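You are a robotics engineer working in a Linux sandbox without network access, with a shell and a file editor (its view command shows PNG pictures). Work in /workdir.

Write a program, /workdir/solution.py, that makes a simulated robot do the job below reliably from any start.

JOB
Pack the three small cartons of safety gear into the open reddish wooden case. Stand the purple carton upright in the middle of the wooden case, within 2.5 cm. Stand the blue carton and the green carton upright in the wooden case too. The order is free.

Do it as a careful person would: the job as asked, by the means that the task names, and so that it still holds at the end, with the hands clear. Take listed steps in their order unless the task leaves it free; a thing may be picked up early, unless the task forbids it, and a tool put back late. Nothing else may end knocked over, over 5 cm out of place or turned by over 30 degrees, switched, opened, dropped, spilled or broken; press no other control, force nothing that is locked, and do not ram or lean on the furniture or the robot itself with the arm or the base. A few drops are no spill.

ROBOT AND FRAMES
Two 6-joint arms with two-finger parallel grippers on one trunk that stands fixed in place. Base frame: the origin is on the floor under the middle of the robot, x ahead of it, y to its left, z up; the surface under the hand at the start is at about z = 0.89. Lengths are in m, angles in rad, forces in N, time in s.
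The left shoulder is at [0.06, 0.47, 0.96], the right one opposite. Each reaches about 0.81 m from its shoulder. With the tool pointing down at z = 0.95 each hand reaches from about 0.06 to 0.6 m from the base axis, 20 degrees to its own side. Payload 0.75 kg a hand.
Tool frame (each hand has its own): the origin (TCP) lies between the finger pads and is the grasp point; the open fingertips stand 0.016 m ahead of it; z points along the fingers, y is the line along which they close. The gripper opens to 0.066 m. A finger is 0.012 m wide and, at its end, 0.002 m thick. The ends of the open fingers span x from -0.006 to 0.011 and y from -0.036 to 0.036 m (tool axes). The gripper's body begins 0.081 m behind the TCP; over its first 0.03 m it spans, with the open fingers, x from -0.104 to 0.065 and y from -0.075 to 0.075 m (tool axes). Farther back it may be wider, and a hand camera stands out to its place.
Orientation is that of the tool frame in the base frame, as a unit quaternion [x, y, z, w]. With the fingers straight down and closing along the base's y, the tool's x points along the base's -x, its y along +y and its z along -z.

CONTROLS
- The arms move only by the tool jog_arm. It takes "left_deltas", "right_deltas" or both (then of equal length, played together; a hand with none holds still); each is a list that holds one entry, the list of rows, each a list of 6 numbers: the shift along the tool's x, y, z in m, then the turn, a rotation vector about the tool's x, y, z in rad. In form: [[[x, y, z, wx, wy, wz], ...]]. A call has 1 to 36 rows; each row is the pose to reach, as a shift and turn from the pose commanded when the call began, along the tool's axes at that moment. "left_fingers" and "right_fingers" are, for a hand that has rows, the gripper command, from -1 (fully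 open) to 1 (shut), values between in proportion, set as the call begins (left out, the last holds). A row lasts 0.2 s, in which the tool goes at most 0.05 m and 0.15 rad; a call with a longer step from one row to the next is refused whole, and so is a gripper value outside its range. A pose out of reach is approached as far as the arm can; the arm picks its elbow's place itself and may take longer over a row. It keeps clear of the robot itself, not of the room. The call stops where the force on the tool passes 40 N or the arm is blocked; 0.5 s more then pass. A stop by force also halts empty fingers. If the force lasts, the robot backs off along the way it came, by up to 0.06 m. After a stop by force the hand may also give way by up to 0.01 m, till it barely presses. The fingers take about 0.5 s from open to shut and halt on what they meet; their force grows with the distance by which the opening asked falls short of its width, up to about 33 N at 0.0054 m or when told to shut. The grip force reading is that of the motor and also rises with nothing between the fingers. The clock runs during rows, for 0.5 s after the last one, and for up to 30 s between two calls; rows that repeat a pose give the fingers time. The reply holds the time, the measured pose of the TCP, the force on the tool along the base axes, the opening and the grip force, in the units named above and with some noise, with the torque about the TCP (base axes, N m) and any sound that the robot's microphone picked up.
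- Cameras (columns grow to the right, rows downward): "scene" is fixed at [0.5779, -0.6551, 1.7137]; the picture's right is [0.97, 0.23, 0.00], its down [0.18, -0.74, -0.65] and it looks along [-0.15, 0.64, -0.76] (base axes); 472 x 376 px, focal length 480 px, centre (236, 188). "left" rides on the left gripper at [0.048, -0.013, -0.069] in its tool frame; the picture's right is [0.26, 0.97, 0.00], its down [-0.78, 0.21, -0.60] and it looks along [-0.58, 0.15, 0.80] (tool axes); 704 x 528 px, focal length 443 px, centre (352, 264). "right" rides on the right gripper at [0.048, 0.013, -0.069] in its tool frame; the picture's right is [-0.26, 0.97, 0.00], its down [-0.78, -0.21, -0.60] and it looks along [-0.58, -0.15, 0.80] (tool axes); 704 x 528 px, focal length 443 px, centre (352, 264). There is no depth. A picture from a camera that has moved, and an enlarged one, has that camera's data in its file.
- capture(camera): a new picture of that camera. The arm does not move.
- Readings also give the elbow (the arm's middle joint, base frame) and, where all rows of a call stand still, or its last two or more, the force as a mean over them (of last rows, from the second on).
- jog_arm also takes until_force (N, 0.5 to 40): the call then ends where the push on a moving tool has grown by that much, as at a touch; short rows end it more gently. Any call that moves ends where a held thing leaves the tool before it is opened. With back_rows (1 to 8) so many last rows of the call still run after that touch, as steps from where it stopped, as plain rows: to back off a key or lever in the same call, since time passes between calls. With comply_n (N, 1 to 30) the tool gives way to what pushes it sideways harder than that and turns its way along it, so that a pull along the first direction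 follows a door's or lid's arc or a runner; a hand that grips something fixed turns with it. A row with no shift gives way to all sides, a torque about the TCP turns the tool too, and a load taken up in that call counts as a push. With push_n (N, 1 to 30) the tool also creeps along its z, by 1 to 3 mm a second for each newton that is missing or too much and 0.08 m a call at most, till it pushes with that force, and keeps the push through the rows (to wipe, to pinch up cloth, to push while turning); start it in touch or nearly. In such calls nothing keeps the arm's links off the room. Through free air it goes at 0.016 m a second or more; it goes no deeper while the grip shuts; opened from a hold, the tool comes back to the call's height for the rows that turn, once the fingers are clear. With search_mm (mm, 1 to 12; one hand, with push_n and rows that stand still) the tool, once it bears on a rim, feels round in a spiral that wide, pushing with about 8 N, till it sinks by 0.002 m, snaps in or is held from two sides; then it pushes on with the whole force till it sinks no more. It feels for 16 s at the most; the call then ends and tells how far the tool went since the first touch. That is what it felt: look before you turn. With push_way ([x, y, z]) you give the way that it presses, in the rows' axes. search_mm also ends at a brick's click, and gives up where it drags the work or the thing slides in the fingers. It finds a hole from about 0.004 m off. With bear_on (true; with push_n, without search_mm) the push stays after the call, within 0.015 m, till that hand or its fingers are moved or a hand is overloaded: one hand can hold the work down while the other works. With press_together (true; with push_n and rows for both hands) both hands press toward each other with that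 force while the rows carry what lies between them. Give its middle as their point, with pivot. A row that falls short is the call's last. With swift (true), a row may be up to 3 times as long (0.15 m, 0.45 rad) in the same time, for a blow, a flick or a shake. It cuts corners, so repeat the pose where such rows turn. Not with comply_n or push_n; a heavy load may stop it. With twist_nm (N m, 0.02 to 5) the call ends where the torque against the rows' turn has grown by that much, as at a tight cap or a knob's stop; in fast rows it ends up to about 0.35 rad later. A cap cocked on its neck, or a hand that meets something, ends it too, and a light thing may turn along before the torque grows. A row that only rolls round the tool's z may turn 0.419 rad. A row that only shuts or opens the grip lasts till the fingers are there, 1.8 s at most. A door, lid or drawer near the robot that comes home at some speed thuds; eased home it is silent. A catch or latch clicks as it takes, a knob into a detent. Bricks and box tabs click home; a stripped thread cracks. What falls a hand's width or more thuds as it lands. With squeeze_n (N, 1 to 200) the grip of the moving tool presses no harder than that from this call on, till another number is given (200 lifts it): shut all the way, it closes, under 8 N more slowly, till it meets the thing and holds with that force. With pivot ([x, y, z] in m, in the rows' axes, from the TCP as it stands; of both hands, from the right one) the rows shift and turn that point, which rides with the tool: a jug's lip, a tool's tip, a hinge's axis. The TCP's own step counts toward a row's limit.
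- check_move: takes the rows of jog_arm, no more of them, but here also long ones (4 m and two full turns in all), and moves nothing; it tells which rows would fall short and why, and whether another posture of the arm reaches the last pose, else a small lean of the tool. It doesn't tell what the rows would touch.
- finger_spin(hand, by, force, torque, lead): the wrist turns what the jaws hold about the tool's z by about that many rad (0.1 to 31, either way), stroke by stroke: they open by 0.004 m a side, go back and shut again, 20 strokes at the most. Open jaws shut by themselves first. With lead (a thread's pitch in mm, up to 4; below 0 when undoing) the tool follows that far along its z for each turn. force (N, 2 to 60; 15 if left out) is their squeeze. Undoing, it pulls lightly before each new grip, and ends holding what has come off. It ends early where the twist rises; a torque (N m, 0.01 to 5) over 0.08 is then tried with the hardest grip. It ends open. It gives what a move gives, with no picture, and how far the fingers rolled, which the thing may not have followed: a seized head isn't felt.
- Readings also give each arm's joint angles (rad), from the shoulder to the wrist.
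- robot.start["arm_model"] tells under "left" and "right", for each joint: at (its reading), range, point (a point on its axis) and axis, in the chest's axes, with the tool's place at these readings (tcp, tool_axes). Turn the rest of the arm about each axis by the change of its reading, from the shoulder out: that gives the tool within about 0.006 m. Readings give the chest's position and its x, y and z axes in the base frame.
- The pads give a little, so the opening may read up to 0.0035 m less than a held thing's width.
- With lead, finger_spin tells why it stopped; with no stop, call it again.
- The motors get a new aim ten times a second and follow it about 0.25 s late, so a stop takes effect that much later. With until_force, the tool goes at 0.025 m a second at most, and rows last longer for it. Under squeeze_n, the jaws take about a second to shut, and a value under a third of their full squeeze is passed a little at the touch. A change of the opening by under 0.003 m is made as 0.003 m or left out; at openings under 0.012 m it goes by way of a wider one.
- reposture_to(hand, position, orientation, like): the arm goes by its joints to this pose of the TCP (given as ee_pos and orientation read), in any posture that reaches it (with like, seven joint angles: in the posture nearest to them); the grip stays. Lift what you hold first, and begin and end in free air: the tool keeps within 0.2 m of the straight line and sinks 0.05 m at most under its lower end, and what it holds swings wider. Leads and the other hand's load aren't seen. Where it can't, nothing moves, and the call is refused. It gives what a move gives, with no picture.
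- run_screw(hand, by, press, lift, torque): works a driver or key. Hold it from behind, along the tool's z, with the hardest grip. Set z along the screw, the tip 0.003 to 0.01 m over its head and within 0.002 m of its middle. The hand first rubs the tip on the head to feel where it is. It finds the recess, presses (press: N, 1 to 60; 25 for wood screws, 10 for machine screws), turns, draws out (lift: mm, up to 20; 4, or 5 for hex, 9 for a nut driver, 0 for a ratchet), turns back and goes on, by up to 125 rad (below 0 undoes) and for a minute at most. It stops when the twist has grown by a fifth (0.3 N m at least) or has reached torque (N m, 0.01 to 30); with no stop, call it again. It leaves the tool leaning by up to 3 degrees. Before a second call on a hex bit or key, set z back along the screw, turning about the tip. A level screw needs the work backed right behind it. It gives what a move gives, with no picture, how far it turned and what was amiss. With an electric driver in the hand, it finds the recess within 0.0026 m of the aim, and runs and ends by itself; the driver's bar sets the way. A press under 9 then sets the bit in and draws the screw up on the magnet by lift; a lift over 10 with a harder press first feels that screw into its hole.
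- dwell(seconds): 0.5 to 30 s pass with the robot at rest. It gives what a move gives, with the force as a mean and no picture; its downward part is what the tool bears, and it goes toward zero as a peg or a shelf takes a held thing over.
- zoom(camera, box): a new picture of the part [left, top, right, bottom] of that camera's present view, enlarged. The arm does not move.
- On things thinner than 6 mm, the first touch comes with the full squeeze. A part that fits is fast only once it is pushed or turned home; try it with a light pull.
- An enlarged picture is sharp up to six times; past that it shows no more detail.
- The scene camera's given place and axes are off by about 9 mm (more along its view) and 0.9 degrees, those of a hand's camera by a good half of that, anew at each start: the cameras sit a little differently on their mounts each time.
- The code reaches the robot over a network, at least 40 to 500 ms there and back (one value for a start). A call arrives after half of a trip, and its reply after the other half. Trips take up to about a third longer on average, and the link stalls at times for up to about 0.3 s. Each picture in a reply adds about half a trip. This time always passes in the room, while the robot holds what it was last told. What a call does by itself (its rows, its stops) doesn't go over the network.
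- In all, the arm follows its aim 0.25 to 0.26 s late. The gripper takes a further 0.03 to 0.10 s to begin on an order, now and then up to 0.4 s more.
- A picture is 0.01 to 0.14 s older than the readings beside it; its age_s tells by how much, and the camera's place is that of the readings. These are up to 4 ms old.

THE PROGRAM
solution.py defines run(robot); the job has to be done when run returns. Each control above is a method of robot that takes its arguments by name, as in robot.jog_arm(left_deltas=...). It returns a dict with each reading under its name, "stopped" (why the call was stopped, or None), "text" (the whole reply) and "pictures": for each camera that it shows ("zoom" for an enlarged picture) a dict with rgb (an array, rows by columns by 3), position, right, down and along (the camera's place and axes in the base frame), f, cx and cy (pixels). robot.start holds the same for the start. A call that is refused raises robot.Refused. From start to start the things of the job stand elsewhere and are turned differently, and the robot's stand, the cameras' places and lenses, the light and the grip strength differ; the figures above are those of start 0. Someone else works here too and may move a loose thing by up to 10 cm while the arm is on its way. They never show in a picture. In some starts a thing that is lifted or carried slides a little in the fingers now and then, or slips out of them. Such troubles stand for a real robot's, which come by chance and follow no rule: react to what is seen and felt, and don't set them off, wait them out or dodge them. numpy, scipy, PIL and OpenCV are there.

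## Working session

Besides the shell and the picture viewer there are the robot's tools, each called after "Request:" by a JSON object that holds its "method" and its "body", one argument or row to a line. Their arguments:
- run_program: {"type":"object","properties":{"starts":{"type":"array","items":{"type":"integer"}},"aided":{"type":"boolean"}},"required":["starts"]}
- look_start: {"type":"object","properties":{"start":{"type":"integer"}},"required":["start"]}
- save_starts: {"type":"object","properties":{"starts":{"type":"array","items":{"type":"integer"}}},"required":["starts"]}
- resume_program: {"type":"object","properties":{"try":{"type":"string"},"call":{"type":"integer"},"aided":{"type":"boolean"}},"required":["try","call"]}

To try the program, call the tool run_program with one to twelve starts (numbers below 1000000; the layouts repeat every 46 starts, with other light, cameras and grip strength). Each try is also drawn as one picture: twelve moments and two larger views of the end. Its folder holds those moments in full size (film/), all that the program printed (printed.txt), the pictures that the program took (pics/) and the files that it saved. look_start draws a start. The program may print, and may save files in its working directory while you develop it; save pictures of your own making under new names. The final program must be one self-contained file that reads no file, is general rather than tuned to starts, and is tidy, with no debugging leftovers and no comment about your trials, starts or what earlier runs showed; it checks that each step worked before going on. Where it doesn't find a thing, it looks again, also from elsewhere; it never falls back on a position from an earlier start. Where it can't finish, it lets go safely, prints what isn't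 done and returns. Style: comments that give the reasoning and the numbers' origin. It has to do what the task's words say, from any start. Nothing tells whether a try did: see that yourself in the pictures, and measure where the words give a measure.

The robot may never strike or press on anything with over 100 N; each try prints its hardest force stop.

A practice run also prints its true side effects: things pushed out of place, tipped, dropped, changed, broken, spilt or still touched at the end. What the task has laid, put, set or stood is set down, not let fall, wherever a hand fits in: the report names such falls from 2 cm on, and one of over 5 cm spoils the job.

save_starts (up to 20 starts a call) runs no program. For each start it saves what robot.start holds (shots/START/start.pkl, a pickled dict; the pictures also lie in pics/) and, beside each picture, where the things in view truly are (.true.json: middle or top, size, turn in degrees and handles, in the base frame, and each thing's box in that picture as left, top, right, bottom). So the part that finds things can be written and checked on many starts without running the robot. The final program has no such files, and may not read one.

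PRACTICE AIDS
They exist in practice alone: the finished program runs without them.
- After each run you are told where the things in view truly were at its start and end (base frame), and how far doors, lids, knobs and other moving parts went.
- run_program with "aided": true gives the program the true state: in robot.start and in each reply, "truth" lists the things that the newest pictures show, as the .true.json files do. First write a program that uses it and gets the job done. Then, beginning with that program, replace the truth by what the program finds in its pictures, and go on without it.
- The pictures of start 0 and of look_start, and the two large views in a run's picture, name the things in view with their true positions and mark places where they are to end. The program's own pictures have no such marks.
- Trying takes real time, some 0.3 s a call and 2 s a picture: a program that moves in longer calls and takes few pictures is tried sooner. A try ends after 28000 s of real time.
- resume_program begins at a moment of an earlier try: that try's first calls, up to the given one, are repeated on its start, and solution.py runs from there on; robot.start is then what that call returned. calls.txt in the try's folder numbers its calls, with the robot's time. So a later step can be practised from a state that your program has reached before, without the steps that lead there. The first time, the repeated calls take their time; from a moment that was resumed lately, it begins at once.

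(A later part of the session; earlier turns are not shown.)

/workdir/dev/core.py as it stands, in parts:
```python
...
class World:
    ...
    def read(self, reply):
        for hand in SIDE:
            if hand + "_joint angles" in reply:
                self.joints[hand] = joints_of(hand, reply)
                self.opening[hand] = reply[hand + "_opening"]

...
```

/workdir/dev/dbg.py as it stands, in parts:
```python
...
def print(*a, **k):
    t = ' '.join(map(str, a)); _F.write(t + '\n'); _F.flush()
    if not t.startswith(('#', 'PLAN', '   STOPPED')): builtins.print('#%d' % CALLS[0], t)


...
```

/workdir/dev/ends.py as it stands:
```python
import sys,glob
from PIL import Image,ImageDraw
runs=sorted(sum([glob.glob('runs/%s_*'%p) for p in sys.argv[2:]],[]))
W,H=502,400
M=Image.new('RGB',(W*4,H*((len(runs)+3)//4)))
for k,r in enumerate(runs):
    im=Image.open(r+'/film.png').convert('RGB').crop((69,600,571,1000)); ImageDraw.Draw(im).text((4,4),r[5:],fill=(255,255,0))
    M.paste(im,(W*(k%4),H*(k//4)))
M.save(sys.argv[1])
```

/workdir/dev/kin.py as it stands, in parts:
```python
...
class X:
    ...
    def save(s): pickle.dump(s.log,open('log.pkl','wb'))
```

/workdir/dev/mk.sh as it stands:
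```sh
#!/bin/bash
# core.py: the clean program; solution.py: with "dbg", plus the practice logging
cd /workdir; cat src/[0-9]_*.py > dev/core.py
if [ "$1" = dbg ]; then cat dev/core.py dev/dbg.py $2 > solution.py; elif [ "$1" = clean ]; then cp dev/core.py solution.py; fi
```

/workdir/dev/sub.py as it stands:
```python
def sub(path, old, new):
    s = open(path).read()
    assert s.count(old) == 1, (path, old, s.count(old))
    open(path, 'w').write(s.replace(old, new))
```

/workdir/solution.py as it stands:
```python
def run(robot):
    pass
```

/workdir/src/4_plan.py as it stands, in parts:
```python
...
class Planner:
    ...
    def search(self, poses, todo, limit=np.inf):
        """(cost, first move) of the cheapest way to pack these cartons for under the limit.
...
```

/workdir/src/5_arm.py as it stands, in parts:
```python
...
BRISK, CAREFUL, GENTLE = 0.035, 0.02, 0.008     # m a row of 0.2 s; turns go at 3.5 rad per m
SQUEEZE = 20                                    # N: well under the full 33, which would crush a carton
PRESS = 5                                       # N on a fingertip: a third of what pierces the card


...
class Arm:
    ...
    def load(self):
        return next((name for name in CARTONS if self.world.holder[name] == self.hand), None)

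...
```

Request:
{"method": "resume_program", "body": {
  "try": "047_start2",
  "call": 102
}}

```text
start 2: the program ran to its end; ended at 136 s after 0 calls; force stops 0; side effects: box nitrile gloves broken; box nitrile gloves is still touched; picture: runs/059_start2/film.png
truly, at the start (base frame, m): box of mask filters middle [0.353, 0.04, 0.94], turned 90.0 degrees; cherry box top [0.595, 0.016, 0.9], turned -159.0 degrees; box of nitrile gloves middle [0.484, -0.228, 0.94], turned -160.0 degrees; box of lens wipes middle [0.41, 0.06, 0.94], turned 90.0 degrees; cherry box middle [0.595, 0.016, 0.925], turned -159.0 degrees
truly, at the end (base frame, m): box of mask filters middle [0.598, 0.017, 0.95], turned -69.0 degrees; cherry box top [0.595, 0.016, 0.9], turned -159.0 degrees; box of nitrile gloves middle [0.485, -0.231, 1.029], turned -160.0 degrees; box of lens wipes middle [0.412, 0.06, 0.94], turned 92.0 degrees; cherry box middle [0.595, 0.016, 0.925], turned -159.0 degrees; sanding block middle [0.917, -0.238, 1.023], turned -2.0 degrees
```

```bash
cd /workdir && python - <<'E'
from PIL import Image
ims=[Image.open('runs/047_start2/pics/'+n).convert('RGB') for n in ('115_right.png','119_left.png','120_zoom.png','121_right.png')]
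W=Image.new('RGB',(1200,900))
for k,i in enumerate(ims): W.paste(i.resize((600,450)),(600*(k%2),450*(k//2)))
W.save('dev/a.png')
E
```

```text
(no output)
```

View /workdir/dev/a.png

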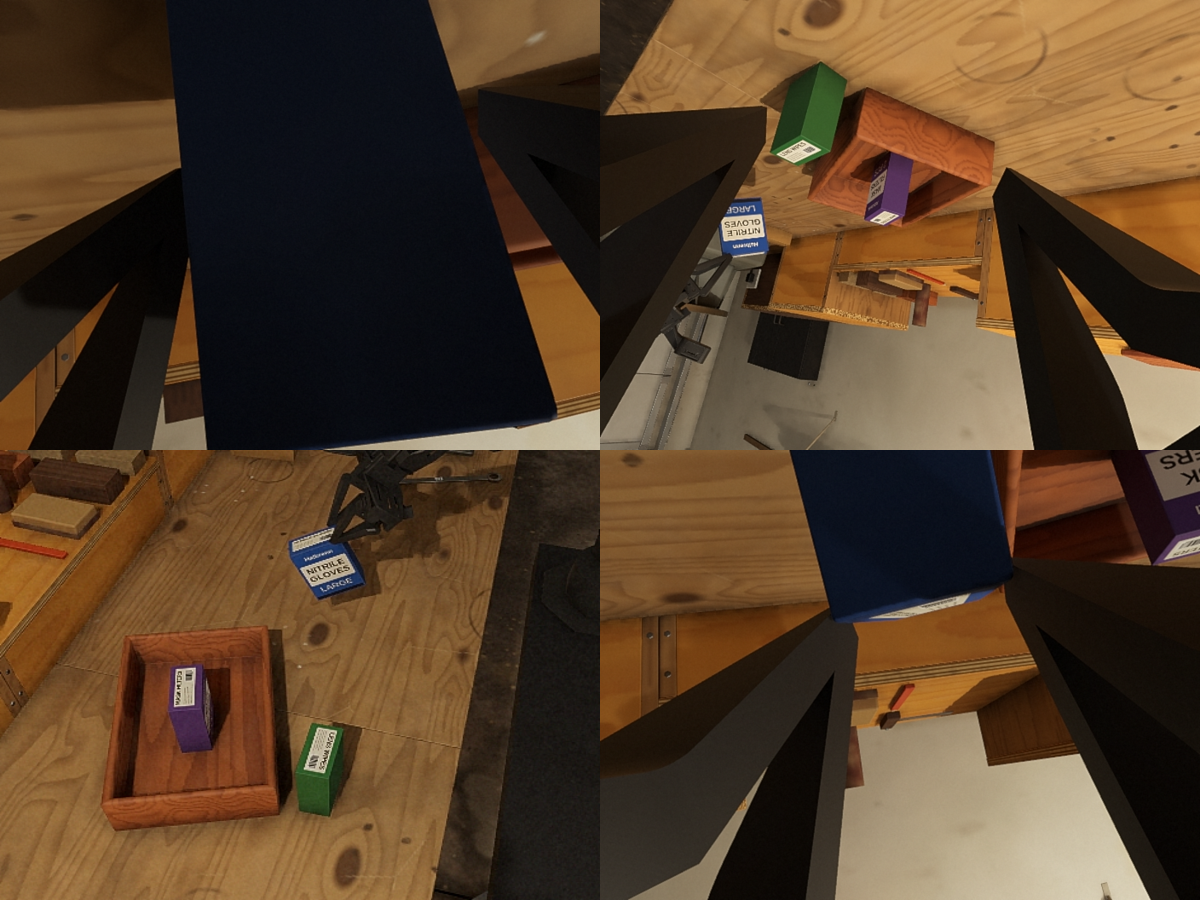

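```bash
cd /workdir && cat > dev/pinch.py <<'E'
import numpy as np
from scipy.spatial.transform import Rotation
FORCE, UP, BACK = @F@, @U@, @B@
def run(robot):
    s = robot.start
    R = Rotation.from_quat(s['right_orientation']).as_matrix()
    ahead = R[:, 2] * [1, 1, 0]; ahead /= np.linalg.norm(ahead)
    d = R.T @ (np.array([0, 0, UP]) - BACK * ahead)
    r = robot.jog_arm(right_deltas=[[list(d * k / 6) + [0, 0, 0] for k in range(1, 7)]])
    print(np.array(r['right_ee_pos']) - s['right_ee_pos'], r['right_ee_pos'])
    r = robot.jog_arm(right_deltas=[[[0] * 6] * 3], right_fingers=1, squeeze_n=FORCE)
    print(r['right_opening'], r['right_grip_force'])
    r = robot.dwell(seconds=6)
    print(r['right_opening'], r['right_grip_force'])
    robot.zoom(camera='scene', box=[120, 60, 360, 260])
    r = robot.jog_arm(right_deltas=[[[0] * 6] * 3], right_fingers=-1)
E
sed 's/@F@/20/;s/@U@/0.046/;s/@B@/0.036/' dev/pinch.py > solution.py
```

```text
(no output)
```

Request:
{"method": "resume_program", "body": {
  "try": "047_start2",
  "call": 97
}}

```text
start 2: the program ran to its end; ended at 142 s after 5 calls; force stops 0; side effects: none; picture: runs/060_start2/film.png
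truly, at the start (base frame, m): box of mask filters middle [0.353, 0.04, 0.94], turned 90.0 degrees; cherry box top [0.595, 0.016, 0.9], turned -159.0 degrees; box of nitrile gloves middle [0.484, -0.228, 0.94], turned -160.0 degrees; box of lens wipes middle [0.41, 0.06, 0.94], turned 90.0 degrees; cherry box middle [0.595, 0.016, 0.925], turned -159.0 degrees
truly, at the end (base frame, m): box of mask filters middle [0.598, 0.017, 0.95], turned -69.0 degrees; cherry box top [0.595, 0.016, 0.9], turned -159.0 degrees; box of nitrile gloves middle [0.483, -0.229, 0.94], turned -159.0 degrees; box of lens wipes middle [0.412, 0.06, 0.94], turned 92.0 degrees; cherry box middle [0.595, 0.016, 0.925], turned -159.0 degrees; sanding blank middle [0.59, 0.51, 0.905], turned 70.0 degrees; wrench middle [0.389, -0.68, 0.893], turned 20.0 degrees
[-0.0319 -0.0122  0.0323] [0.4455, -0.2564, 0.98]
0.0364 19.7
0.0363 20.0
```

```bash
cd /workdir && sed 's/@F@/20/;s/@U@/0.059/;s/@B@/0.036/' dev/pinch.py > solution.py
```

```text
(no output)
```

Request:
{"method": "resume_program", "body": {
  "try": "047_start2",
  "call": 97
}}

```text
start 2: the program ran to its end; ended at 143 s after 5 calls; force stops 0; side effects: none; picture: runs/061_start2/film.png
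truly, at the start (base frame, m): box of mask filters middle [0.353, 0.04, 0.94], turned 90.0 degrees; cherry box top [0.595, 0.016, 0.9], turned -159.0 degrees; box of nitrile gloves middle [0.484, -0.228, 0.94], turned -160.0 degrees; box of lens wipes middle [0.41, 0.06, 0.94], turned 90.0 degrees; cherry box middle [0.595, 0.016, 0.925], turned -159.0 degrees
truly, at the end (base frame, m): box of mask filters middle [0.598, 0.017, 0.95], turned -69.0 degrees; cherry box top [0.595, 0.016, 0.9], turned -159.0 degrees; box of nitrile gloves middle [0.493, -0.239, 0.94], turned -140.0 degrees; box of lens wipes middle [0.412, 0.06, 0.94], turned 92.0 degrees; cherry box middle [0.595, 0.016, 0.925], turned -159.0 degrees; wrench middle [0.389, -0.68, 0.893], turned 20.0 degrees
[-0.0328 -0.0129  0.0431] [0.4445, -0.257, 0.9911]
0.0 17.4
0.0 17.1
```

```bash
cd /workdir && sed 's/@F@/20/;s/@U@/0.053/;s/@B@/0.030/' dev/pinch.py > solution.py
```

```text
(no output)
```

Request:
{"method": "resume_program", "body": {
  "try": "047_start2",
  "call": 97
}}

```text
start 2: the program ran to its end; ended at 142 s after 5 calls; force stops 0; side effects: none; picture: runs/062_start2/film.png
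truly, at the start (base frame, m): box of mask filters middle [0.353, 0.04, 0.94], turned 90.0 degrees; cherry box top [0.595, 0.016, 0.9], turned -159.0 degrees; box of nitrile gloves middle [0.484, -0.228, 0.94], turned -160.0 degrees; box of lens wipes middle [0.41, 0.06, 0.94], turned 90.0 degrees; cherry box middle [0.595, 0.016, 0.925], turned -159.0 degrees
truly, at the end (base frame, m): box of mask filters middle [0.598, 0.017, 0.95], turned -69.0 degrees; cherry box top [0.595, 0.016, 0.9], turned -159.0 degrees; box of nitrile gloves middle [0.483, -0.23, 0.94], turned -159.0 degrees; box of lens wipes middle [0.412, 0.06, 0.94], turned 92.0 degrees; cherry box middle [0.595, 0.016, 0.925], turned -159.0 degrees; wrench middle [0.389, -0.68, 0.893], turned 20.0 degrees
[-0.0275 -0.011   0.0367] [0.4498, -0.2551, 0.9847]
0.0364 19.5
0.0364 19.6
```

```bash
cd /workdir && python - <<'E'
import pickle
L=pickle.load(open('runs/047_start2/log.pkl','rb'))
for i in list(range(96,118)):
    k,kw,r=L[i]
    if 'right_opening' in r: print(i,k,r.get('t'),r['right_opening'],r['right_grip_force'],r['right_ft_force'],r.get('stopped'), [ (x['centre'],x.get('tilt')) for x in r.get('truth') or [] if 'nitrile' in x['name'] and 'centre' in x])
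    else: print(i,k,[ (x['centre'],x.get('tilt')) for x in r.get('truth') or [] if 'nitrile' in x['name'] and 'centre' in x])
print(L[99][2]['text'][:900])
E
cat dev/drop.py | head -40; tail -30 runs/047_start2/solution.py | head -40
```

```text
96 jog_arm 130.8 0.066 0.1 [2.2, 3.1, 7.3] None [([0.484, -0.228, 0.94], 0)]
97 capture [([0.484, -0.228, 0.94], 0)]
98 jog_arm 132.5 0.0366 19.4 [-1.2, 2.0, 6.4] None [([0.485, -0.229, 0.94], 0)]
99 jog_arm 134.9 0.0352 21.2 [0.1, 2.0, -10.3] None [([0.485, -0.231, 1.028], 22)]
100 capture [([0.485, -0.231, 1.029], 22)]
101 zoom [([0.485, -0.231, 1.029], 22)]
102 capture [([0.485, -0.231, 1.029], 22)]
103 jog_arm 139.0 0.0351 21.9 [-15.1, -8.1, -11.1] None [([0.486, -0.232, 1.082], 22)]
104 jog_arm 142.4 0.0351 22.0 [-9.0, -13.0, -7.3] None [([0.484, -0.226, 1.075], 1)]
105 capture [([0.484, -0.226, 1.075], 1)]
106 zoom [([0.484, -0.226, 1.075], 1)]
107 capture [([0.484, -0.226, 1.075], 1)]
108 jog_arm 147.2 0.0351 22.1 [1.8, 2.7, 5.9] None [([0.484, -0.225, 0.963], 1)]
109 capture [([0.484, -0.225, 0.963], 1)]
110 zoom [([0.484, -0.225, 0.963], 1)]
111 capture [([0.484, -0.225, 0.963], 1)]
112 jog_arm 149.3 0.0351 21.7 [1.4, 2.9, 5.4] None [([0.485, -0.226, 0.952], 1)]
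113 jog_arm 150.1 0.0351 21.7 [0.6, 4.6, 5.6] None [([0.485, -0.226, 0.945], 1)]
114 jog_arm 150.9 0.0351 22.4 [1.5, 3.6, 7.1] None [([0.485, -0.226, 0.941], 1)]
115 jog_arm 151.9 0.0351 21.5 [-0.5, 4.3, 12.0] None [([0.486, -0.226, 0.94], 1)]
116 jog_arm 152.8 0.0351 21.6 [-9.7, -12.8, 0.0] None [([0.485, -0.228, 0.94], 1)]
117 jog_arm 154.7 0.066 0.0 [-7.3, -10.5, -0.4] None [([0.485, -0.227, 0.94], 0)]
t: 134.9
left_ee_pos: [0.2813, 0.3788, 1.1556]
left_orientation: [0.476, 0.825, -0.111, 0.284]
left_ft_force: [4.8, -0.9, 2.3]
left_wrist_torque: [0.05, -0.11, 0.05]
left_opening: 0.066
left_grip_force: 0.0
left_joint angles: [0.005, -0.667, 0.0, 1.948, 0.471, 1.454, -1.0]
left_elbow: [-0.0791, 0.4711, 1.2331]
right_ee_pos: [0.4774, -0.2422, 1.0906]
right_orientation: [-0.148, 0.939, 0.063, 0.305]
right_ft_force: [0.1, 2.0, -10.3]
right_wrist_torque: [0.1, -0.29, 0.06]
right_opening: 0.0352
right_grip_force: 21.2
right_joint angles: [0.546, 0.0, 0.0, 1.599, -0.138, 0.925, 0.281]
right_elbow: [0.1111, -0.439, 1.2601]
right joints allow a turn about the tool's z of: [2.793, -3.316]
chest position: [-0.0002, -0.0001, 0.9599]
chest axes: [[1.0, 0.0, 0.0], [0.0, 1.0, 0.0], [0.0, 0.0, 1.0]]
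heard: crack


# ---- test only: the program itself lets one carton fall, to practise the recovery
D = {'n': 0, 'rng': None}
_fetch0, _roll0 = Job.fetch, Job.roll


def _dfetch(self, move):
    _fetch0(self, move)
    if D['rng'] is None:
        D['rng'] = np.random.default_rng(int(self.robot.start['pictures']['scene']['rgb'].sum())); D['victim'] = D['rng'].integers(3)
    arm = self.arms[move.grip.hand]
    if not arm.load(): return
    D['n'] += 1
    if D['n'] == D['victim'] + 1:
        P = arm.pose(); a = D['rng'].choice([-1, 1]) * 28 * DEG; y = yaw_of(P)
        arm.follow(between(P, shift(P[:3, 3] - [0, 0, .02]) @ turn('z', y) @ turn('x', a) @ turn('z', -y) @ shift(-P[:3, 3]) @ P), CAREFUL)
        arm.fingers(JAWS); arm.jog([arm.aim] * 4)
        raise Setback('TEST DROP ' + move.name)


def _droll(self, n):
    print('ROLL', n.hand, 'cost %.1f lean %.0f r %.2f' % (n.cost, lean_of(n.way[0]) / DEG, norm((n.way[1][:3, 3] - SHOULDER[n.hand])[:2])))
    _roll0(self, n)
    print('after', (self.world.pose(n.name) - n.motion[-1])[:3, 3] * 1e3, 'votes %.1f' % self.world.votes[n.name])


Job.fetch, Job.roll = _dfetch, _droll
    if out: print('DANGLES', cam, name, (inv(W.local(name))[:3, 3] * 1e3).round())
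_wrap(World, 'dangles', _dang)


# ---- test only: the program itself lets one carton fall, to practise the recovery
D = {'n': 0, 'rng': None}
_fetch0, _nudge0 = Job.fetch, Job.nudge


def _dfetch(self, move):
    _fetch0(self, move)
    if D['rng'] is None:
        D['rng'] = np.random.default_rng(int(self.robot.start['pictures']['scene']['rgb'].sum())); D['victim'] = D['rng'].integers(3)
    arm = self.arms[move.grip.hand]
    if not arm.load(): return
    D['n'] += 1
    if D['n'] == D['victim'] + 1:
        P = arm.pose(); a = D['rng'].choice([-1, 1]) * 28 * DEG; y = yaw_of(P)
        arm.follow(between(P, shift(P[:3, 3] - [0, 0, .02]) @ turn('z', y) @ turn('x', a) @ turn('z', -y) @ shift(-P[:3, 3]) @ P), CAREFUL)
        arm.fingers(JAWS); arm.jog([arm.aim] * 4)
        raise Setback('TEST DROP ' + move.name)


def _dnudge(self, n):
    print('NUDGE', 'drag' if n.openings[0] < .03 else 'roll', n.hand, 'cost %.1f lean %.0f' % (n.cost, lean_of(n.way[0]) / DEG), (n.motion[0][:2, 3] * 1e3).round(), (n.motion[-1] - n.motion[0])[:2, 3] * 1e3)
    _nudge0(self, n)
    print('after', (self.world.pose(n.name) - n.motion[-1])[:3, 3] * 1e3, 'votes %.1f' % self.world.votes[n.name])


Job.fetch, Job.nudge = _dfetch, _dnudge
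```

```bash
cd /workdir && cp -r src dev/src_v8 && python - <<'E'
import sys; sys.path.insert(0,'dev')
from sub import sub
sub('src/5_arm.py','''SQUEEZE = 20                                    # N: well under the full 33, which would crush a carton
PRESS = 5                                       # N on a fingertip: a third of what pierces the card
''','''# A fingertip pierces the card from about 15 N on, and a carton that slides ends up on the
# fingertips. So the grip stays under that, and over the 11 N below which the jaws overshoot.
SQUEEZE = 13
PRESS = 5                                       # N with which a fingertip bears on a carton
''')
E
bash dev/mk.sh dbg && python -c "import ast;ast.parse(open('solution.py').read())" && awk 'length>120' dev/core.py; python -m pyflakes dev/core.py 2>&1 | head; df -h /workdir | tail -1; du -sh runs
```

```text
python3.13: No module named pyflakes
/dev/vda        252G  4.3G   77G   6% /
2.6G	runs
```

Request:
{"method": "run_program", "body": {
  "starts": [500,501,502,503,504,505,506,507,508,509,510,511]
}}

```text
start 500: the program ran to its end; ended at 236 s after 183 calls; force stops 0; side effects: none; picture: runs/063_start500/film.png
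truly, at the start (base frame, m): box of mask filters middle [0.426, -0.155, 0.94], turned 90.0 degrees; cherry box top [0.722, -0.19, 0.9], turned 80.0 degrees; box of nitrile gloves middle [0.38, -0.327, 0.94], turned 116.0 degrees; box of lens wipes middle [0.426, 0.123, 0.94], turned -20.0 degrees; cherry box middle [0.722, -0.19, 0.925], turned 80.0 degrees
truly, at the end (base frame, m): box of mask filters middle [0.722, -0.185, 0.95], turned 20.0 degrees; cherry box top [0.722, -0.19, 0.9], turned 80.0 degrees; box of nitrile gloves middle [0.634, -0.222, 0.95], turned -175.0 degrees; box of lens wipes middle [0.66, -0.136, 0.95], turned -175.0 degrees; sanding blank middle [0.64, 0.453, 0.905], turned 70.0 degrees
#156 Trying anew: the way to the blue carton's spot is not as planned
#183 All cartons are packed.

start 501: the program ran to its end; ended at 244 s after 177 calls; force stops 0; side effects: none; picture: runs/063_start501/film.png
truly, at the start (base frame, m): box of mask filters middle [0.304, 0.089, 0.94], turned 90.0 degrees; cherry box top [0.639, 0.003, 0.9], turned 124.0 degrees; box of nitrile gloves middle [0.368, -0.034, 0.94], turned -113.0 degrees; box of lens wipes middle [0.381, 0.086, 0.94], turned 153.0 degrees; cherry box middle [0.639, 0.003, 0.925], turned 124.0 degrees
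truly, at the end (base frame, m): box of mask filters middle [0.629, 0.005, 0.95], turned 125.0 degrees; box of nitrile gloves middle [0.586, -0.059, 0.95], turned -146.0 degrees; box of lens wipes middle [0.675, 0.075, 0.95], turned 126.0 degrees; sanding blank middle [0.59, 0.556, 0.905], turned 70.0 degrees
#65 The blue carton has slid by 0.028 m; it is set down to be taken anew.
#90 The blue carton has slid by 0.033 m; it is set down to be taken anew.
#177 All cartons are packed.

start 502: the program ran to its end; ended at 214 s after 162 calls; force stops 0; side effects: none; picture: runs/063_start502/film.png
truly, at the start (base frame, m): box of mask filters middle [0.35, -0.252, 0.94], turned 90.0 degrees; cherry box top [0.668, -0.169, 0.9], turned -89.0 degrees; box of nitrile gloves middle [0.394, -0.346, 0.94], turned 82.0 degrees; box of lens wipes middle [0.419, -0.022, 0.94], turned -38.0 degrees; hex bolt middle [0.397, 0.648, 0.898], turned 40.0 degrees; sanding blank middle [0.59, 0.39, 0.905], turned 70.0 degrees
truly, at the end (base frame, m): box of mask filters middle [0.667, -0.17, 0.95], turned -149.0 degrees; cherry box top [0.668, -0.169, 0.9], turned -89.0 degrees; box of nitrile gloves middle [0.59, -0.209, 0.95], turned 47.0 degrees; box of lens wipes middle [0.597, -0.131, 0.95], turned -166.0 degrees; sanding blank middle [0.59, 0.39, 0.905], turned 70.0 degrees
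#162 All cartons are packed.

start 503: the program ran to its end; ended at 237 s after 193 calls; force stops 0; side effects: none; picture: runs/063_start503/film.png
truly, at the start (base frame, m): box of mask filters middle [0.561, 0.007, 0.94], turned 90.0 degrees; cherry box top [0.701, 0.207, 0.9], turned 179.0 degrees; box of nitrile gloves middle [0.378, 0.013, 0.94], turned -67.0 degrees; box of lens wipes middle [0.384, 0.327, 0.94], turned 132.0 degrees; cherry box middle [0.701, 0.207, 0.925], turned 179.0 degrees
truly, at the end (base frame, m): box of mask filters middle [0.7, 0.205, 0.95], turned 149.0 degrees; box of nitrile gloves middle [0.674, 0.275, 0.95], turned 0.0 degrees; box of lens wipes middle [0.669, 0.123, 0.95], turned 164.0 degrees; hex bolt middle [0.447, 0.648, 0.898], turned 40.0 degrees
#25 The purple carton has slid by 0.047 m; it is set down to be taken anew.
#193 All cartons are packed.

start 504: the program ran to its end; ended at 184 s after 149 calls; force stops 0; side effects: none; picture: runs/063_start504/film.png
truly, at the start (base frame, m): box of mask filters middle [0.313, -0.226, 0.94], turned 90.0 degrees; cherry box top [0.671, -0.321, 0.9], turned -88.0 degrees; box of nitrile gloves middle [0.457, -0.359, 0.94], turned 71.0 degrees; box of lens wipes middle [0.414, -0.043, 0.94], turned -5.0 degrees; hex bolt middle [0.397, 0.448, 0.898], turned 40.0 degrees; cedar offcut middle [0.298, 0.65, 0.899], turned 87.0 degrees; sanding blank middle [0.622, 0.32, 0.905], turned 70.0 degrees; cherry box middle [0.671, -0.321, 0.925], turned -88.0 degrees
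truly, at the end (base frame, m): box of mask filters middle [0.672, -0.319, 0.95], turned 3.0 degrees; cherry box top [0.671, -0.321, 0.9], turned -88.0 degrees; box of nitrile gloves middle [0.602, -0.281, 0.95], turned 32.0 degrees; box of lens wipes middle [0.593, -0.364, 0.95], turned 47.0 degrees; sanding blank middle [0.622, 0.32, 0.905], turned 70.0 degrees
truly, parts that move: tailstock crank turns from 0 (shut) to 1440 (open) degrees: 0 at the start, 0 to 0 on the way, 0 at the end
#101 The green carton has slid by 0.016 m; it is set down to be taken anew.
#149 All cartons are packed.

start 505: the program ran to its end; ended at 154 s after 122 calls; force stops 0; side effects: none; picture: runs/063_start505/film.png
truly, at the start (base frame, m): box of mask filters middle [0.354, 0.001, 0.94], turned 90.0 degrees; cherry box top [0.539, 0.04, 0.9], turned 89.0 degrees; box of nitrile gloves middle [0.463, -0.131, 0.94], turned -171.0 degrees; box of lens wipes middle [0.424, 0.202, 0.94], turned 108.0 degrees; cherry box middle [0.539, 0.04, 0.925], turned 89.0 degrees
truly, at the end (base frame, m): box of mask filters middle [0.537, 0.041, 0.95], turned 134.0 degrees; cherry box top [0.539, 0.04, 0.9], turned 89.0 degrees; box of nitrile gloves middle [0.459, 0.002, 0.95], turned -136.0 degrees; box of lens wipes middle [0.62, 0.067, 0.95], turned 119.0 degrees
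#122 All cartons are packed.

start 506: the program ran to its end; ended at 145 s after 124 calls; force stops 0; side effects: none; picture: runs/063_start506/film.png
truly, at the start (base frame, m): box of mask filters middle [0.468, -0.217, 0.94], turned 90.0 degrees; cherry box top [0.673, -0.096, 0.9], turned 133.0 degrees; box of nitrile gloves middle [0.359, -0.194, 0.94], turned -100.0 degrees; box of lens wipes middle [0.445, -0.003, 0.94], turned 68.0 degrees; cherry box middle [0.673, -0.096, 0.925], turned 133.0 degrees
truly, at the end (base frame, m): box of mask filters middle [0.673, -0.092, 0.95], turned 42.0 degrees; cherry box top [0.673, -0.096, 0.9], turned 133.0 degrees; box of nitrile gloves middle [0.587, -0.119, 0.95], turned -168.0 degrees; box of lens wipes middle [0.644, -0.178, 0.95], turned 27.0 degrees; sanding blank middle [0.64, 0.432, 0.905], turned 70.0 degrees
#124 All cartons are packed.

start 507: the program ran to its end; ended at 192 s after 150 calls; force stops 0; side effects: none; picture: runs/063_start507/film.png
truly, at the start (base frame, m): box of mask filters middle [0.427, 0.184, 0.94], turned 90.0 degrees; cherry box top [0.635, 0.111, 0.9], turned 177.0 degrees; box of nitrile gloves middle [0.367, -0.168, 0.94], turned 94.0 degrees; box of lens wipes middle [0.339, 0.159, 0.94], turned 75.0 degrees; cherry box middle [0.635, 0.111, 0.925], turned 177.0 degrees
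truly, at the end (base frame, m): box of mask filters middle [0.635, 0.113, 0.95], turned 147.0 degrees; box of nitrile gloves middle [0.591, 0.043, 0.95], turned 177.0 degrees; box of lens wipes middle [0.602, 0.181, 0.95], turned 177.0 degrees
#25 The purple carton has slid by 0.016 m; it is set down to be taken anew.
#150 All cartons are packed.

start 508: the program ran to its end; ended at 260 s after 164 calls; force stops 0; side effects: none; picture: runs/063_start508/film.png
truly, at the start (base frame, m): box of mask filters middle [0.353, 0.04, 0.94], turned 90.0 degrees; cherry box top [0.595, 0.016, 0.9], turned -159.0 degrees; box of nitrile gloves middle [0.484, -0.228, 0.94], turned -160.0 degrees; box of lens wipes middle [0.41, 0.06, 0.94], turned 90.0 degrees; cherry box middle [0.595, 0.016, 0.925], turned -159.0 degrees
truly, at the end (base frame, m): box of mask filters middle [0.596, 0.018, 0.95], turned -68.0 degrees; box of nitrile gloves middle [0.593, -0.059, 0.95], turned -159.0 degrees; box of lens wipes middle [0.522, 0.072, 0.95], turned 96.0 degrees; sanding blank middle [0.59, 0.51, 0.905], turned 70.0 degrees
#164 All cartons are packed.

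start 509: the program ran to its end; ended at 172 s after 124 calls; force stops 0; side effects: none; picture: runs/063_start509/film.png
truly, at the start (base frame, m): box of mask filters middle [0.376, 0.022, 0.94], turned 90.0 degrees; cherry box top [0.582, 0.157, 0.9], turned 108.0 degrees; box of nitrile gloves middle [0.335, -0.126, 0.94], turned -43.0 degrees; box of lens wipes middle [0.326, 0.164, 0.94], turned 86.0 degrees; cherry box middle [0.582, 0.157, 0.925], turned 108.0 degrees
truly, at the end (base frame, m): box of mask filters middle [0.577, 0.14, 0.95], turned 154.0 degrees; cherry box top [0.582, 0.157, 0.9], turned 108.0 degrees; box of nitrile gloves middle [0.488, 0.155, 0.95], turned -86.0 degrees; box of lens wipes middle [0.641, 0.194, 0.95], turned -162.0 degrees; sanding blank middle [0.544, 0.62, 0.905], turned 70.0 degrees; cherry box middle [0.582, 0.157, 0.925], turned 108.0 degrees
#124 All cartons are packed.

start 510: the program ran to its end; ended at 275 s after 200 calls; force stops 0; side effects: none; picture: runs/063_start510/film.png
truly, at the start (base frame, m): box of mask filters middle [0.383, -0.054, 0.94], turned 90.0 degrees; cherry box top [0.65, -0.099, 0.9], turned -59.0 degrees; box of nitrile gloves middle [0.3, -0.187, 0.94], turned -151.0 degrees; box of lens wipes middle [0.282, 0.162, 0.94], turned 168.0 degrees; cherry box middle [0.65, -0.099, 0.925], turned -59.0 degrees
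truly, at the end (base frame, m): box of mask filters middle [0.65, -0.098, 0.95], turned 31.0 degrees; cherry box top [0.65, -0.099, 0.9], turned -59.0 degrees; box of nitrile gloves middle [0.613, -0.172, 0.95], turned -165.0 degrees; box of lens wipes middle [0.563, -0.105, 0.95], turned 1.0 degrees; sanding blank middle [0.59, 0.552, 0.905], turned 70.0 degrees
#200 All cartons are packed.

start 511: the program ran to its end; ended at 204 s after 172 calls; force stops 0; side effects: none; picture: runs/063_start511/film.png
truly, at the start (base frame, m): box of mask filters middle [0.297, 0.061, 0.94], turned 90.0 degrees; cherry box top [0.599, -0.155, 0.9], turned 170.0 degrees; box of nitrile gloves middle [0.339, -0.115, 0.94], turned 111.0 degrees; box of lens wipes middle [0.481, 0.072, 0.94], turned -162.0 degrees; cherry box middle [0.599, -0.155, 0.925], turned 170.0 degrees
truly, at the end (base frame, m): box of mask filters middle [0.598, -0.157, 0.95], turned 50.0 degrees; cherry box top [0.599, -0.155, 0.9], turned 170.0 degrees; box of nitrile gloves middle [0.629, -0.22, 0.95], turned 65.0 degrees; box of lens wipes middle [0.596, -0.062, 0.95], turned -175.0 degrees; hex bolt middle [0.397, 0.548, 0.898], turned 40.0 degrees; sanding blank middle [0.59, 0.556, 0.905], turned 70.0 degrees; cedar offcut middle [0.298, 0.75, 0.899], turned 87.0 degrees
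truly, parts that move: tailstock crank turns from 0 (shut) to 1440 (open) degrees: 0 at the start, 0 to 0 on the way, 0 at the end
#63 The blue carton has slid by 0.026 m; it is set down to be taken anew.
#121 DANGLES left green [-42.   6.  55.]
#123 The green carton has slid by 0.054 m; it is set down to be taken anew.
#172 All cartons are packed.
```

```bash
cd /workdir && md5sum solution.py runs/063_start509/solution.py && grep -n SQUEEZE src/*.py && cut -c1-170 runs/063_start509/trace.txt | awk '/PLAN purple/{f=1} f{print; n++} n>42{exit}'; tail -4 runs/063_start509/trace.txt | cut -c1-170; python dev/ends.py dev/a.png 063
```

```text
f0f29aa52a7001e52a46080e5ace3d12  solution.py
f0f29aa52a7001e52a46080e5ace3d12  runs/063_start509/solution.py
src/5_arm.py:8:SQUEEZE = 13
src/5_arm.py:214:    def fingers(self, opening, squeeze=SQUEEZE):
PLAN purple left lean 30 d52 b15 to (-9,9) cost 0.1/1.9 2.3s
#46   l t82 n60 to [ 371   86 1070] miss [0.6 1.7 4.2] 0.4deg F[ 13 -14   3] open 66.0 q4 90
#47   l t83 fingers 66 -> 66.0 force 0.1
#48 look scene: C<576,165,924> P<371,27,940> B<333,-123,940> G<635,209,950>  cal lr 0.2s
#49 look left: C<577,165,924> P<373,27,940> B<334,-123,940> g<637,209,950>  cal lr 0.2s
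#50   l t85 n60 to [ 372   42 1043] miss [-0.1  1.6  1. ] 0.6deg F[ 15 -18   4] open 66.0 q4 64
#51 look scene: C<577,165,924> P<373,27,940> B<334,-123,940> G<637,209,950>  cal lr 0.2s
#52 look left: C<577,164,924> P<373,27,940> B<334,-123,940> g<637,208,950>  cal lr 0.2s
#53   l t87 n5 to [ 373   42 1025] miss [ 0.6 -0.2 -0. ] 0.4deg F[ 2 -1  7] open 66.0 q4 61 nl
#54 look left: C<577,164,924> P<373,27,940> B<334,-122,940> g<637,208,950>  cal lr 0.2s
#55   l t89 fingers 66 -> 66.0 force 0.1
#56   l t92 n19 to [372  42 938] miss [-1.2 -0.5 -2.7] 0.1deg F[ 2 -1  6] open 66.0 q4 47 nl
#57 look left: c<577,164,924> P<372,27,940> B<334,-122,940> g<637,208,950>  cal lr 0.2s
#58   l t95 fingers 0 -> 38.8 force 11.0
#59   l t97 n30 to [ 372   41 1076] miss [-1.4  1.7 -7.6] 0.8deg F[-12  15  -8] open 38.8 q4 69
#60   l t98 n3 to [ 370   43 1077] miss [ 0.1 -0.1  0.3] 0.1deg F[-13  16  -9] open 38.8 q4 70
#61 look right: C<577,165,924> p*[-15,57,l30]?<371,29,1084> B<334,-122,940> G<637,208,950>  cal lr 0.2s
#62 look scene: C<577,165,924> P*[-14,57,l31]<371,29,1084> B<333,-122,940> G<637,208,950>  cal lr 0.2s
#63 look left: c<577,165,924> P*[-15,57,l29]<370,29,1083> B<333,-122,940> g<637,208,950>  cal lr 0.2s
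PLAN purple left lean 29 d57 b15 to (-9,9) cost 0.0/1.5 1.2s
#64   l t105 n60 to [ 558  160 1071] miss [-1.2 -2.1 -1.5] 0.3deg F[-21  14 -10] open 38.8 q4 67
#65 look right: C<577,165,924> P*[-16,59,l30]<571,151,1079> B<334,-122,940> G<637,207,950>  cal lr 0.2s
#66 look scene: C<577,165,924> P*[-16,59,l30]<572,151,1079> B<333,-122,940> G<636,207,950>  cal lr 0.2s
#67 look left: c<577,165,924> P*[-16,58,l30]<571,152,1078> b<333,-122,940> G<636,206,950>  cal lr 0.2s
#68   l t110 n22 to [557 160 967] miss [ 1.7  0.3 -2.2] 0.2deg F[ 3 -1  5] open 38.8 q4 45 nl
#69 look right: C<577,165,924> P*[-17,55,l30]<574,153,970> B<333,-122,940> G<636,206,950>  cal lr 0.2s
#70 look scene: C<577,163,924> P*[-17,55,l30]<574,153,969> B<334,-123,940> G<637,207,950>  cal lr 0.2s
#71 look left: c<577,163,924> P*[-16,55,l30]<573,153,969> b<333,-123,940> g<636,207,950>  cal lr 0.2s
#72   l t112 n1 to [557 159 964] miss [ 1.1  0.5 -4.6] 0.3deg F[ 20 -13   0] open 38.8 q4 44
#73   l t113 n1 to [557 159 964] miss [-1.2  0.8 -2.8] 0.5deg F[ 18 -13  -2] open 38.8 q4 45
#74   l t114 n3 to [557 159 957] miss [-0.5 -1.  -1.2] 0.3deg F[ 2 -2  5] open 38.8 q4 43 nl
#75   l t115 n1 to [557 159 948] miss [-1.9 -0.5 -2.9] 0.4deg F[ 1 -2  6] open 38.8 q4 41 nl
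#76   l t116 n1 to [557 159 941] miss [-0.2 -1.6  1.7] 0.7deg F[ 1 -2 10] open 38.8 q4 40 nl
#77   l t117 n1 to [557 159 934] miss [ 1.8 -2.4  8.2] 1.3deg F[ 4 -2 16] open 38.8 q4 39 nl
#78   l t118 n1 to [557 159 941] miss [ 1.5 -2.4  2.4] 0.5deg F[-16  11  -2] open 38.8 q4 41 nl
#79   l t119 fingers 66 -> 66.0 force 0.1
#80   l t121 n22 to [ 558  157 1043] miss [-1.  -2.   8.3] 0.8deg F[ 0  0 -9] open 66.0 q4 59
#81   l t122 n60 to [ 511  179 1070] miss [-0.8 -2.3  0.5] 0.6deg F[-19  14 -10] open 66.0 q4 84
#82 look scene: C<577,164,924> P<573,150,950> B<333,-123,940> G<636,207,950>  cal lr 0.2s
#83 look left: C<576,166,924> P<572,149,950> b<333,-120,940> G<634,204,950>  cal lr 0.2s
PLAN blue left lean 40 d33 b15 to (30,80) cost 0.0/2.3 1.0s
#84   l t127 n60 to [ 281  -73 1070] miss [ 3.3 -2.   2.9] 0.7deg F[-2  8  0] open 66.0 q4 72
#85   l t129 fingers 66 -> 66.0 force 0.0
#123 look right: C<575,164,924> P<571,148,950> B<481,161,950> G<633,203,950>  cal lr 0.2s
#124 look scene: C<575,164,924> P<571,148,950> B<481,161,950> G<633,203,950>  cal lr 0.2s
PLAN none
All cartons are packed.
```

View /workdir/dev/a.png

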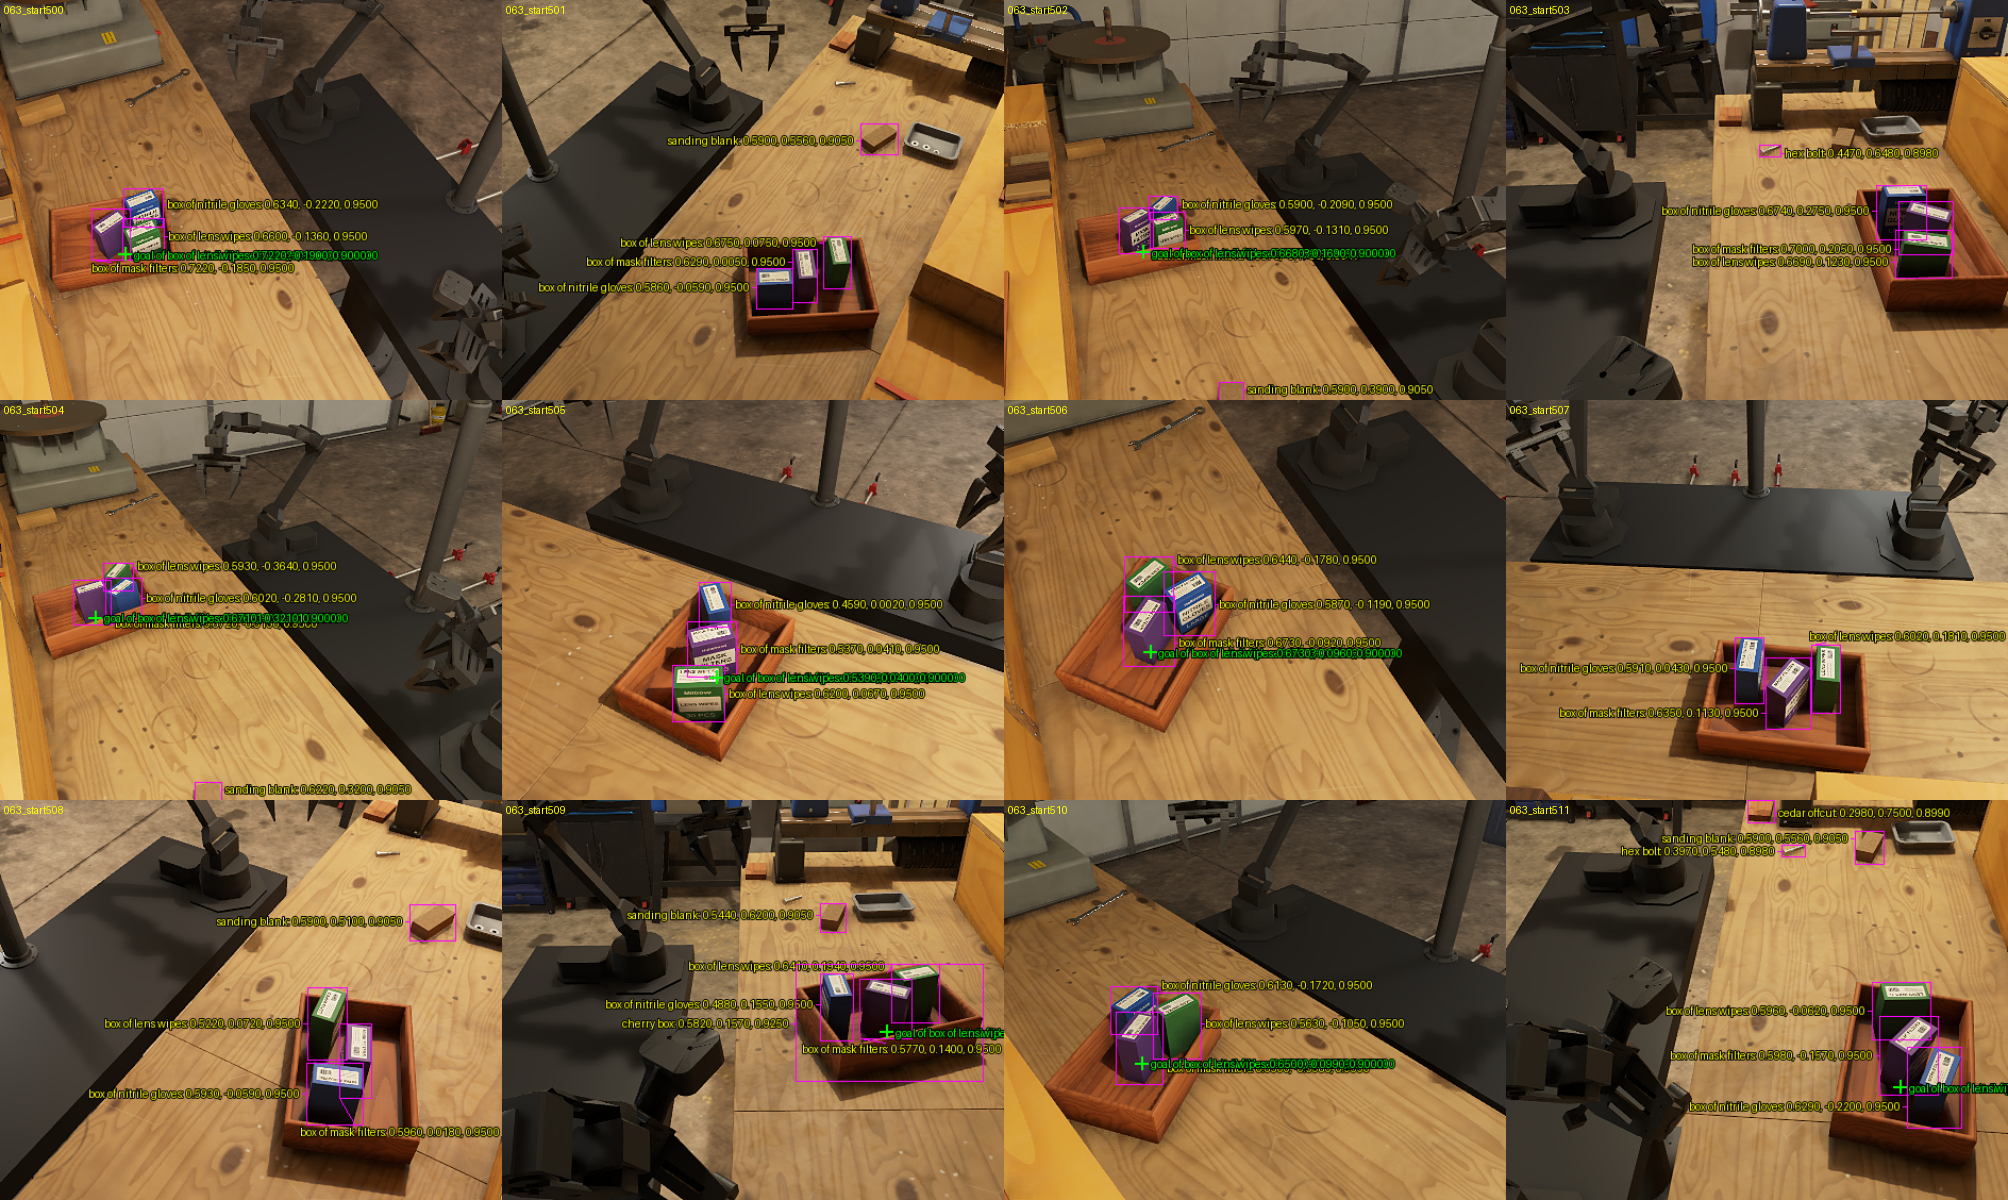

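```bash
cd /workdir && bash dev/mk.sh clean && python - <<'E'
import ast,re,collections
src=open('solution.py').read(); t=ast.parse(src)
defs=set()
for n in ast.walk(t):
    if isinstance(n,(ast.FunctionDef,ast.ClassDef)): defs.add(n.name)
    if isinstance(n,ast.Name) and isinstance(n.ctx,ast.Store): defs.add(n.id)
    if isinstance(n,ast.Attribute) and isinstance(n.ctx,ast.Store): defs.add(n.attr)
    if isinstance(n,ast.arg): defs.add(n.arg)
uses=collections.Counter()
for n in ast.walk(t):
    if isinstance(n,ast.Name) and isinstance(n.ctx,ast.Load): uses[n.id]+=1
    if isinstance(n,ast.Attribute) and isinstance(n.ctx,ast.Load): uses[n.attr]+=1
print('unused:',sorted(d for d in defs if not uses[d]))
print('long:',[i+1 for i,l in enumerate(src.splitlines()) if len(l)>120], 'lines',len(src.splitlines()))
for i,l in enumerate(src.splitlines()):
    if re.search(r'truth|open\(|pickle|debug|trial|start \d|earlier|TODO|\brun[s]?\b.*#|sleep',l): print(i+1,l)
print([l for l in src.splitlines() if 'print(' in l])
E
grep -n -B3 -A2 "^Roll = " solution.py | head -12; grep -n -B4 "^# -.* moving" solution.py; md5sum solution.py; cp solution.py dev/final_v4.py; cp -r src dev/src_v9
```

```text
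unused: ['_', '__init__']
long: [] lines 1790
['            print(f"The {name} carton has slid by {slid:.3f} m; it is set down to be taken anew.")', '        print(f"The {name} carton lies flat; it is rolled onto its narrow side.")', '                print("Trying anew:", setback)', '                print("Trying anew:", setback)', '    print("Not done: " + ", ".join(left_over) + " not packed." if left_over else "All cartons are packed.")']
1173-# A carton that lies flat offers the jaws no side that fits, so it is rolled onto its narrow
1174-# side. A roll's way is the hand's poses: beside the carton, against it, seven that turn it,
1175-# and off it again. Its motion is the carton's poses.
1176:Roll = namedtuple("Roll", "name hand way motion cost")
1177-FINGERTIPS = shift([0.0027, 0, 0.0164])     # the point between them
1178-
1212-def plan_roll(name, pose, others):
1213-    """The safest arm, side and lean for the roll."""
1214-    return min((roll for end in HALF_TURNS for roll in rolls(name, pose, others, end)), key=lambda roll: roll.cost)
1215-
1216:# -------------------------------------------------------------------------------- moving
cc86c9244c952f83a7546eb7494dc546  solution.py
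```

```bash
cd /workdir && echo >> src/4_plan.py && bash dev/mk.sh clean && grep -n -B4 "^# -.* moving" solution.py && python -c "import solution" && rm -rf __pycache__ && md5sum solution.py && cp solution.py dev/final_v4.py && cp src/* dev/src_v9/
```

```text
1213-    """The safest arm, side and lean for the roll."""
1214-    return min((roll for end in HALF_TURNS for roll in rolls(name, pose, others, end)), key=lambda roll: roll.cost)
1215-
1216-
1217:# -------------------------------------------------------------------------------- moving
1ee432bab51e7d286d2360a46cd35380  solution.py
```

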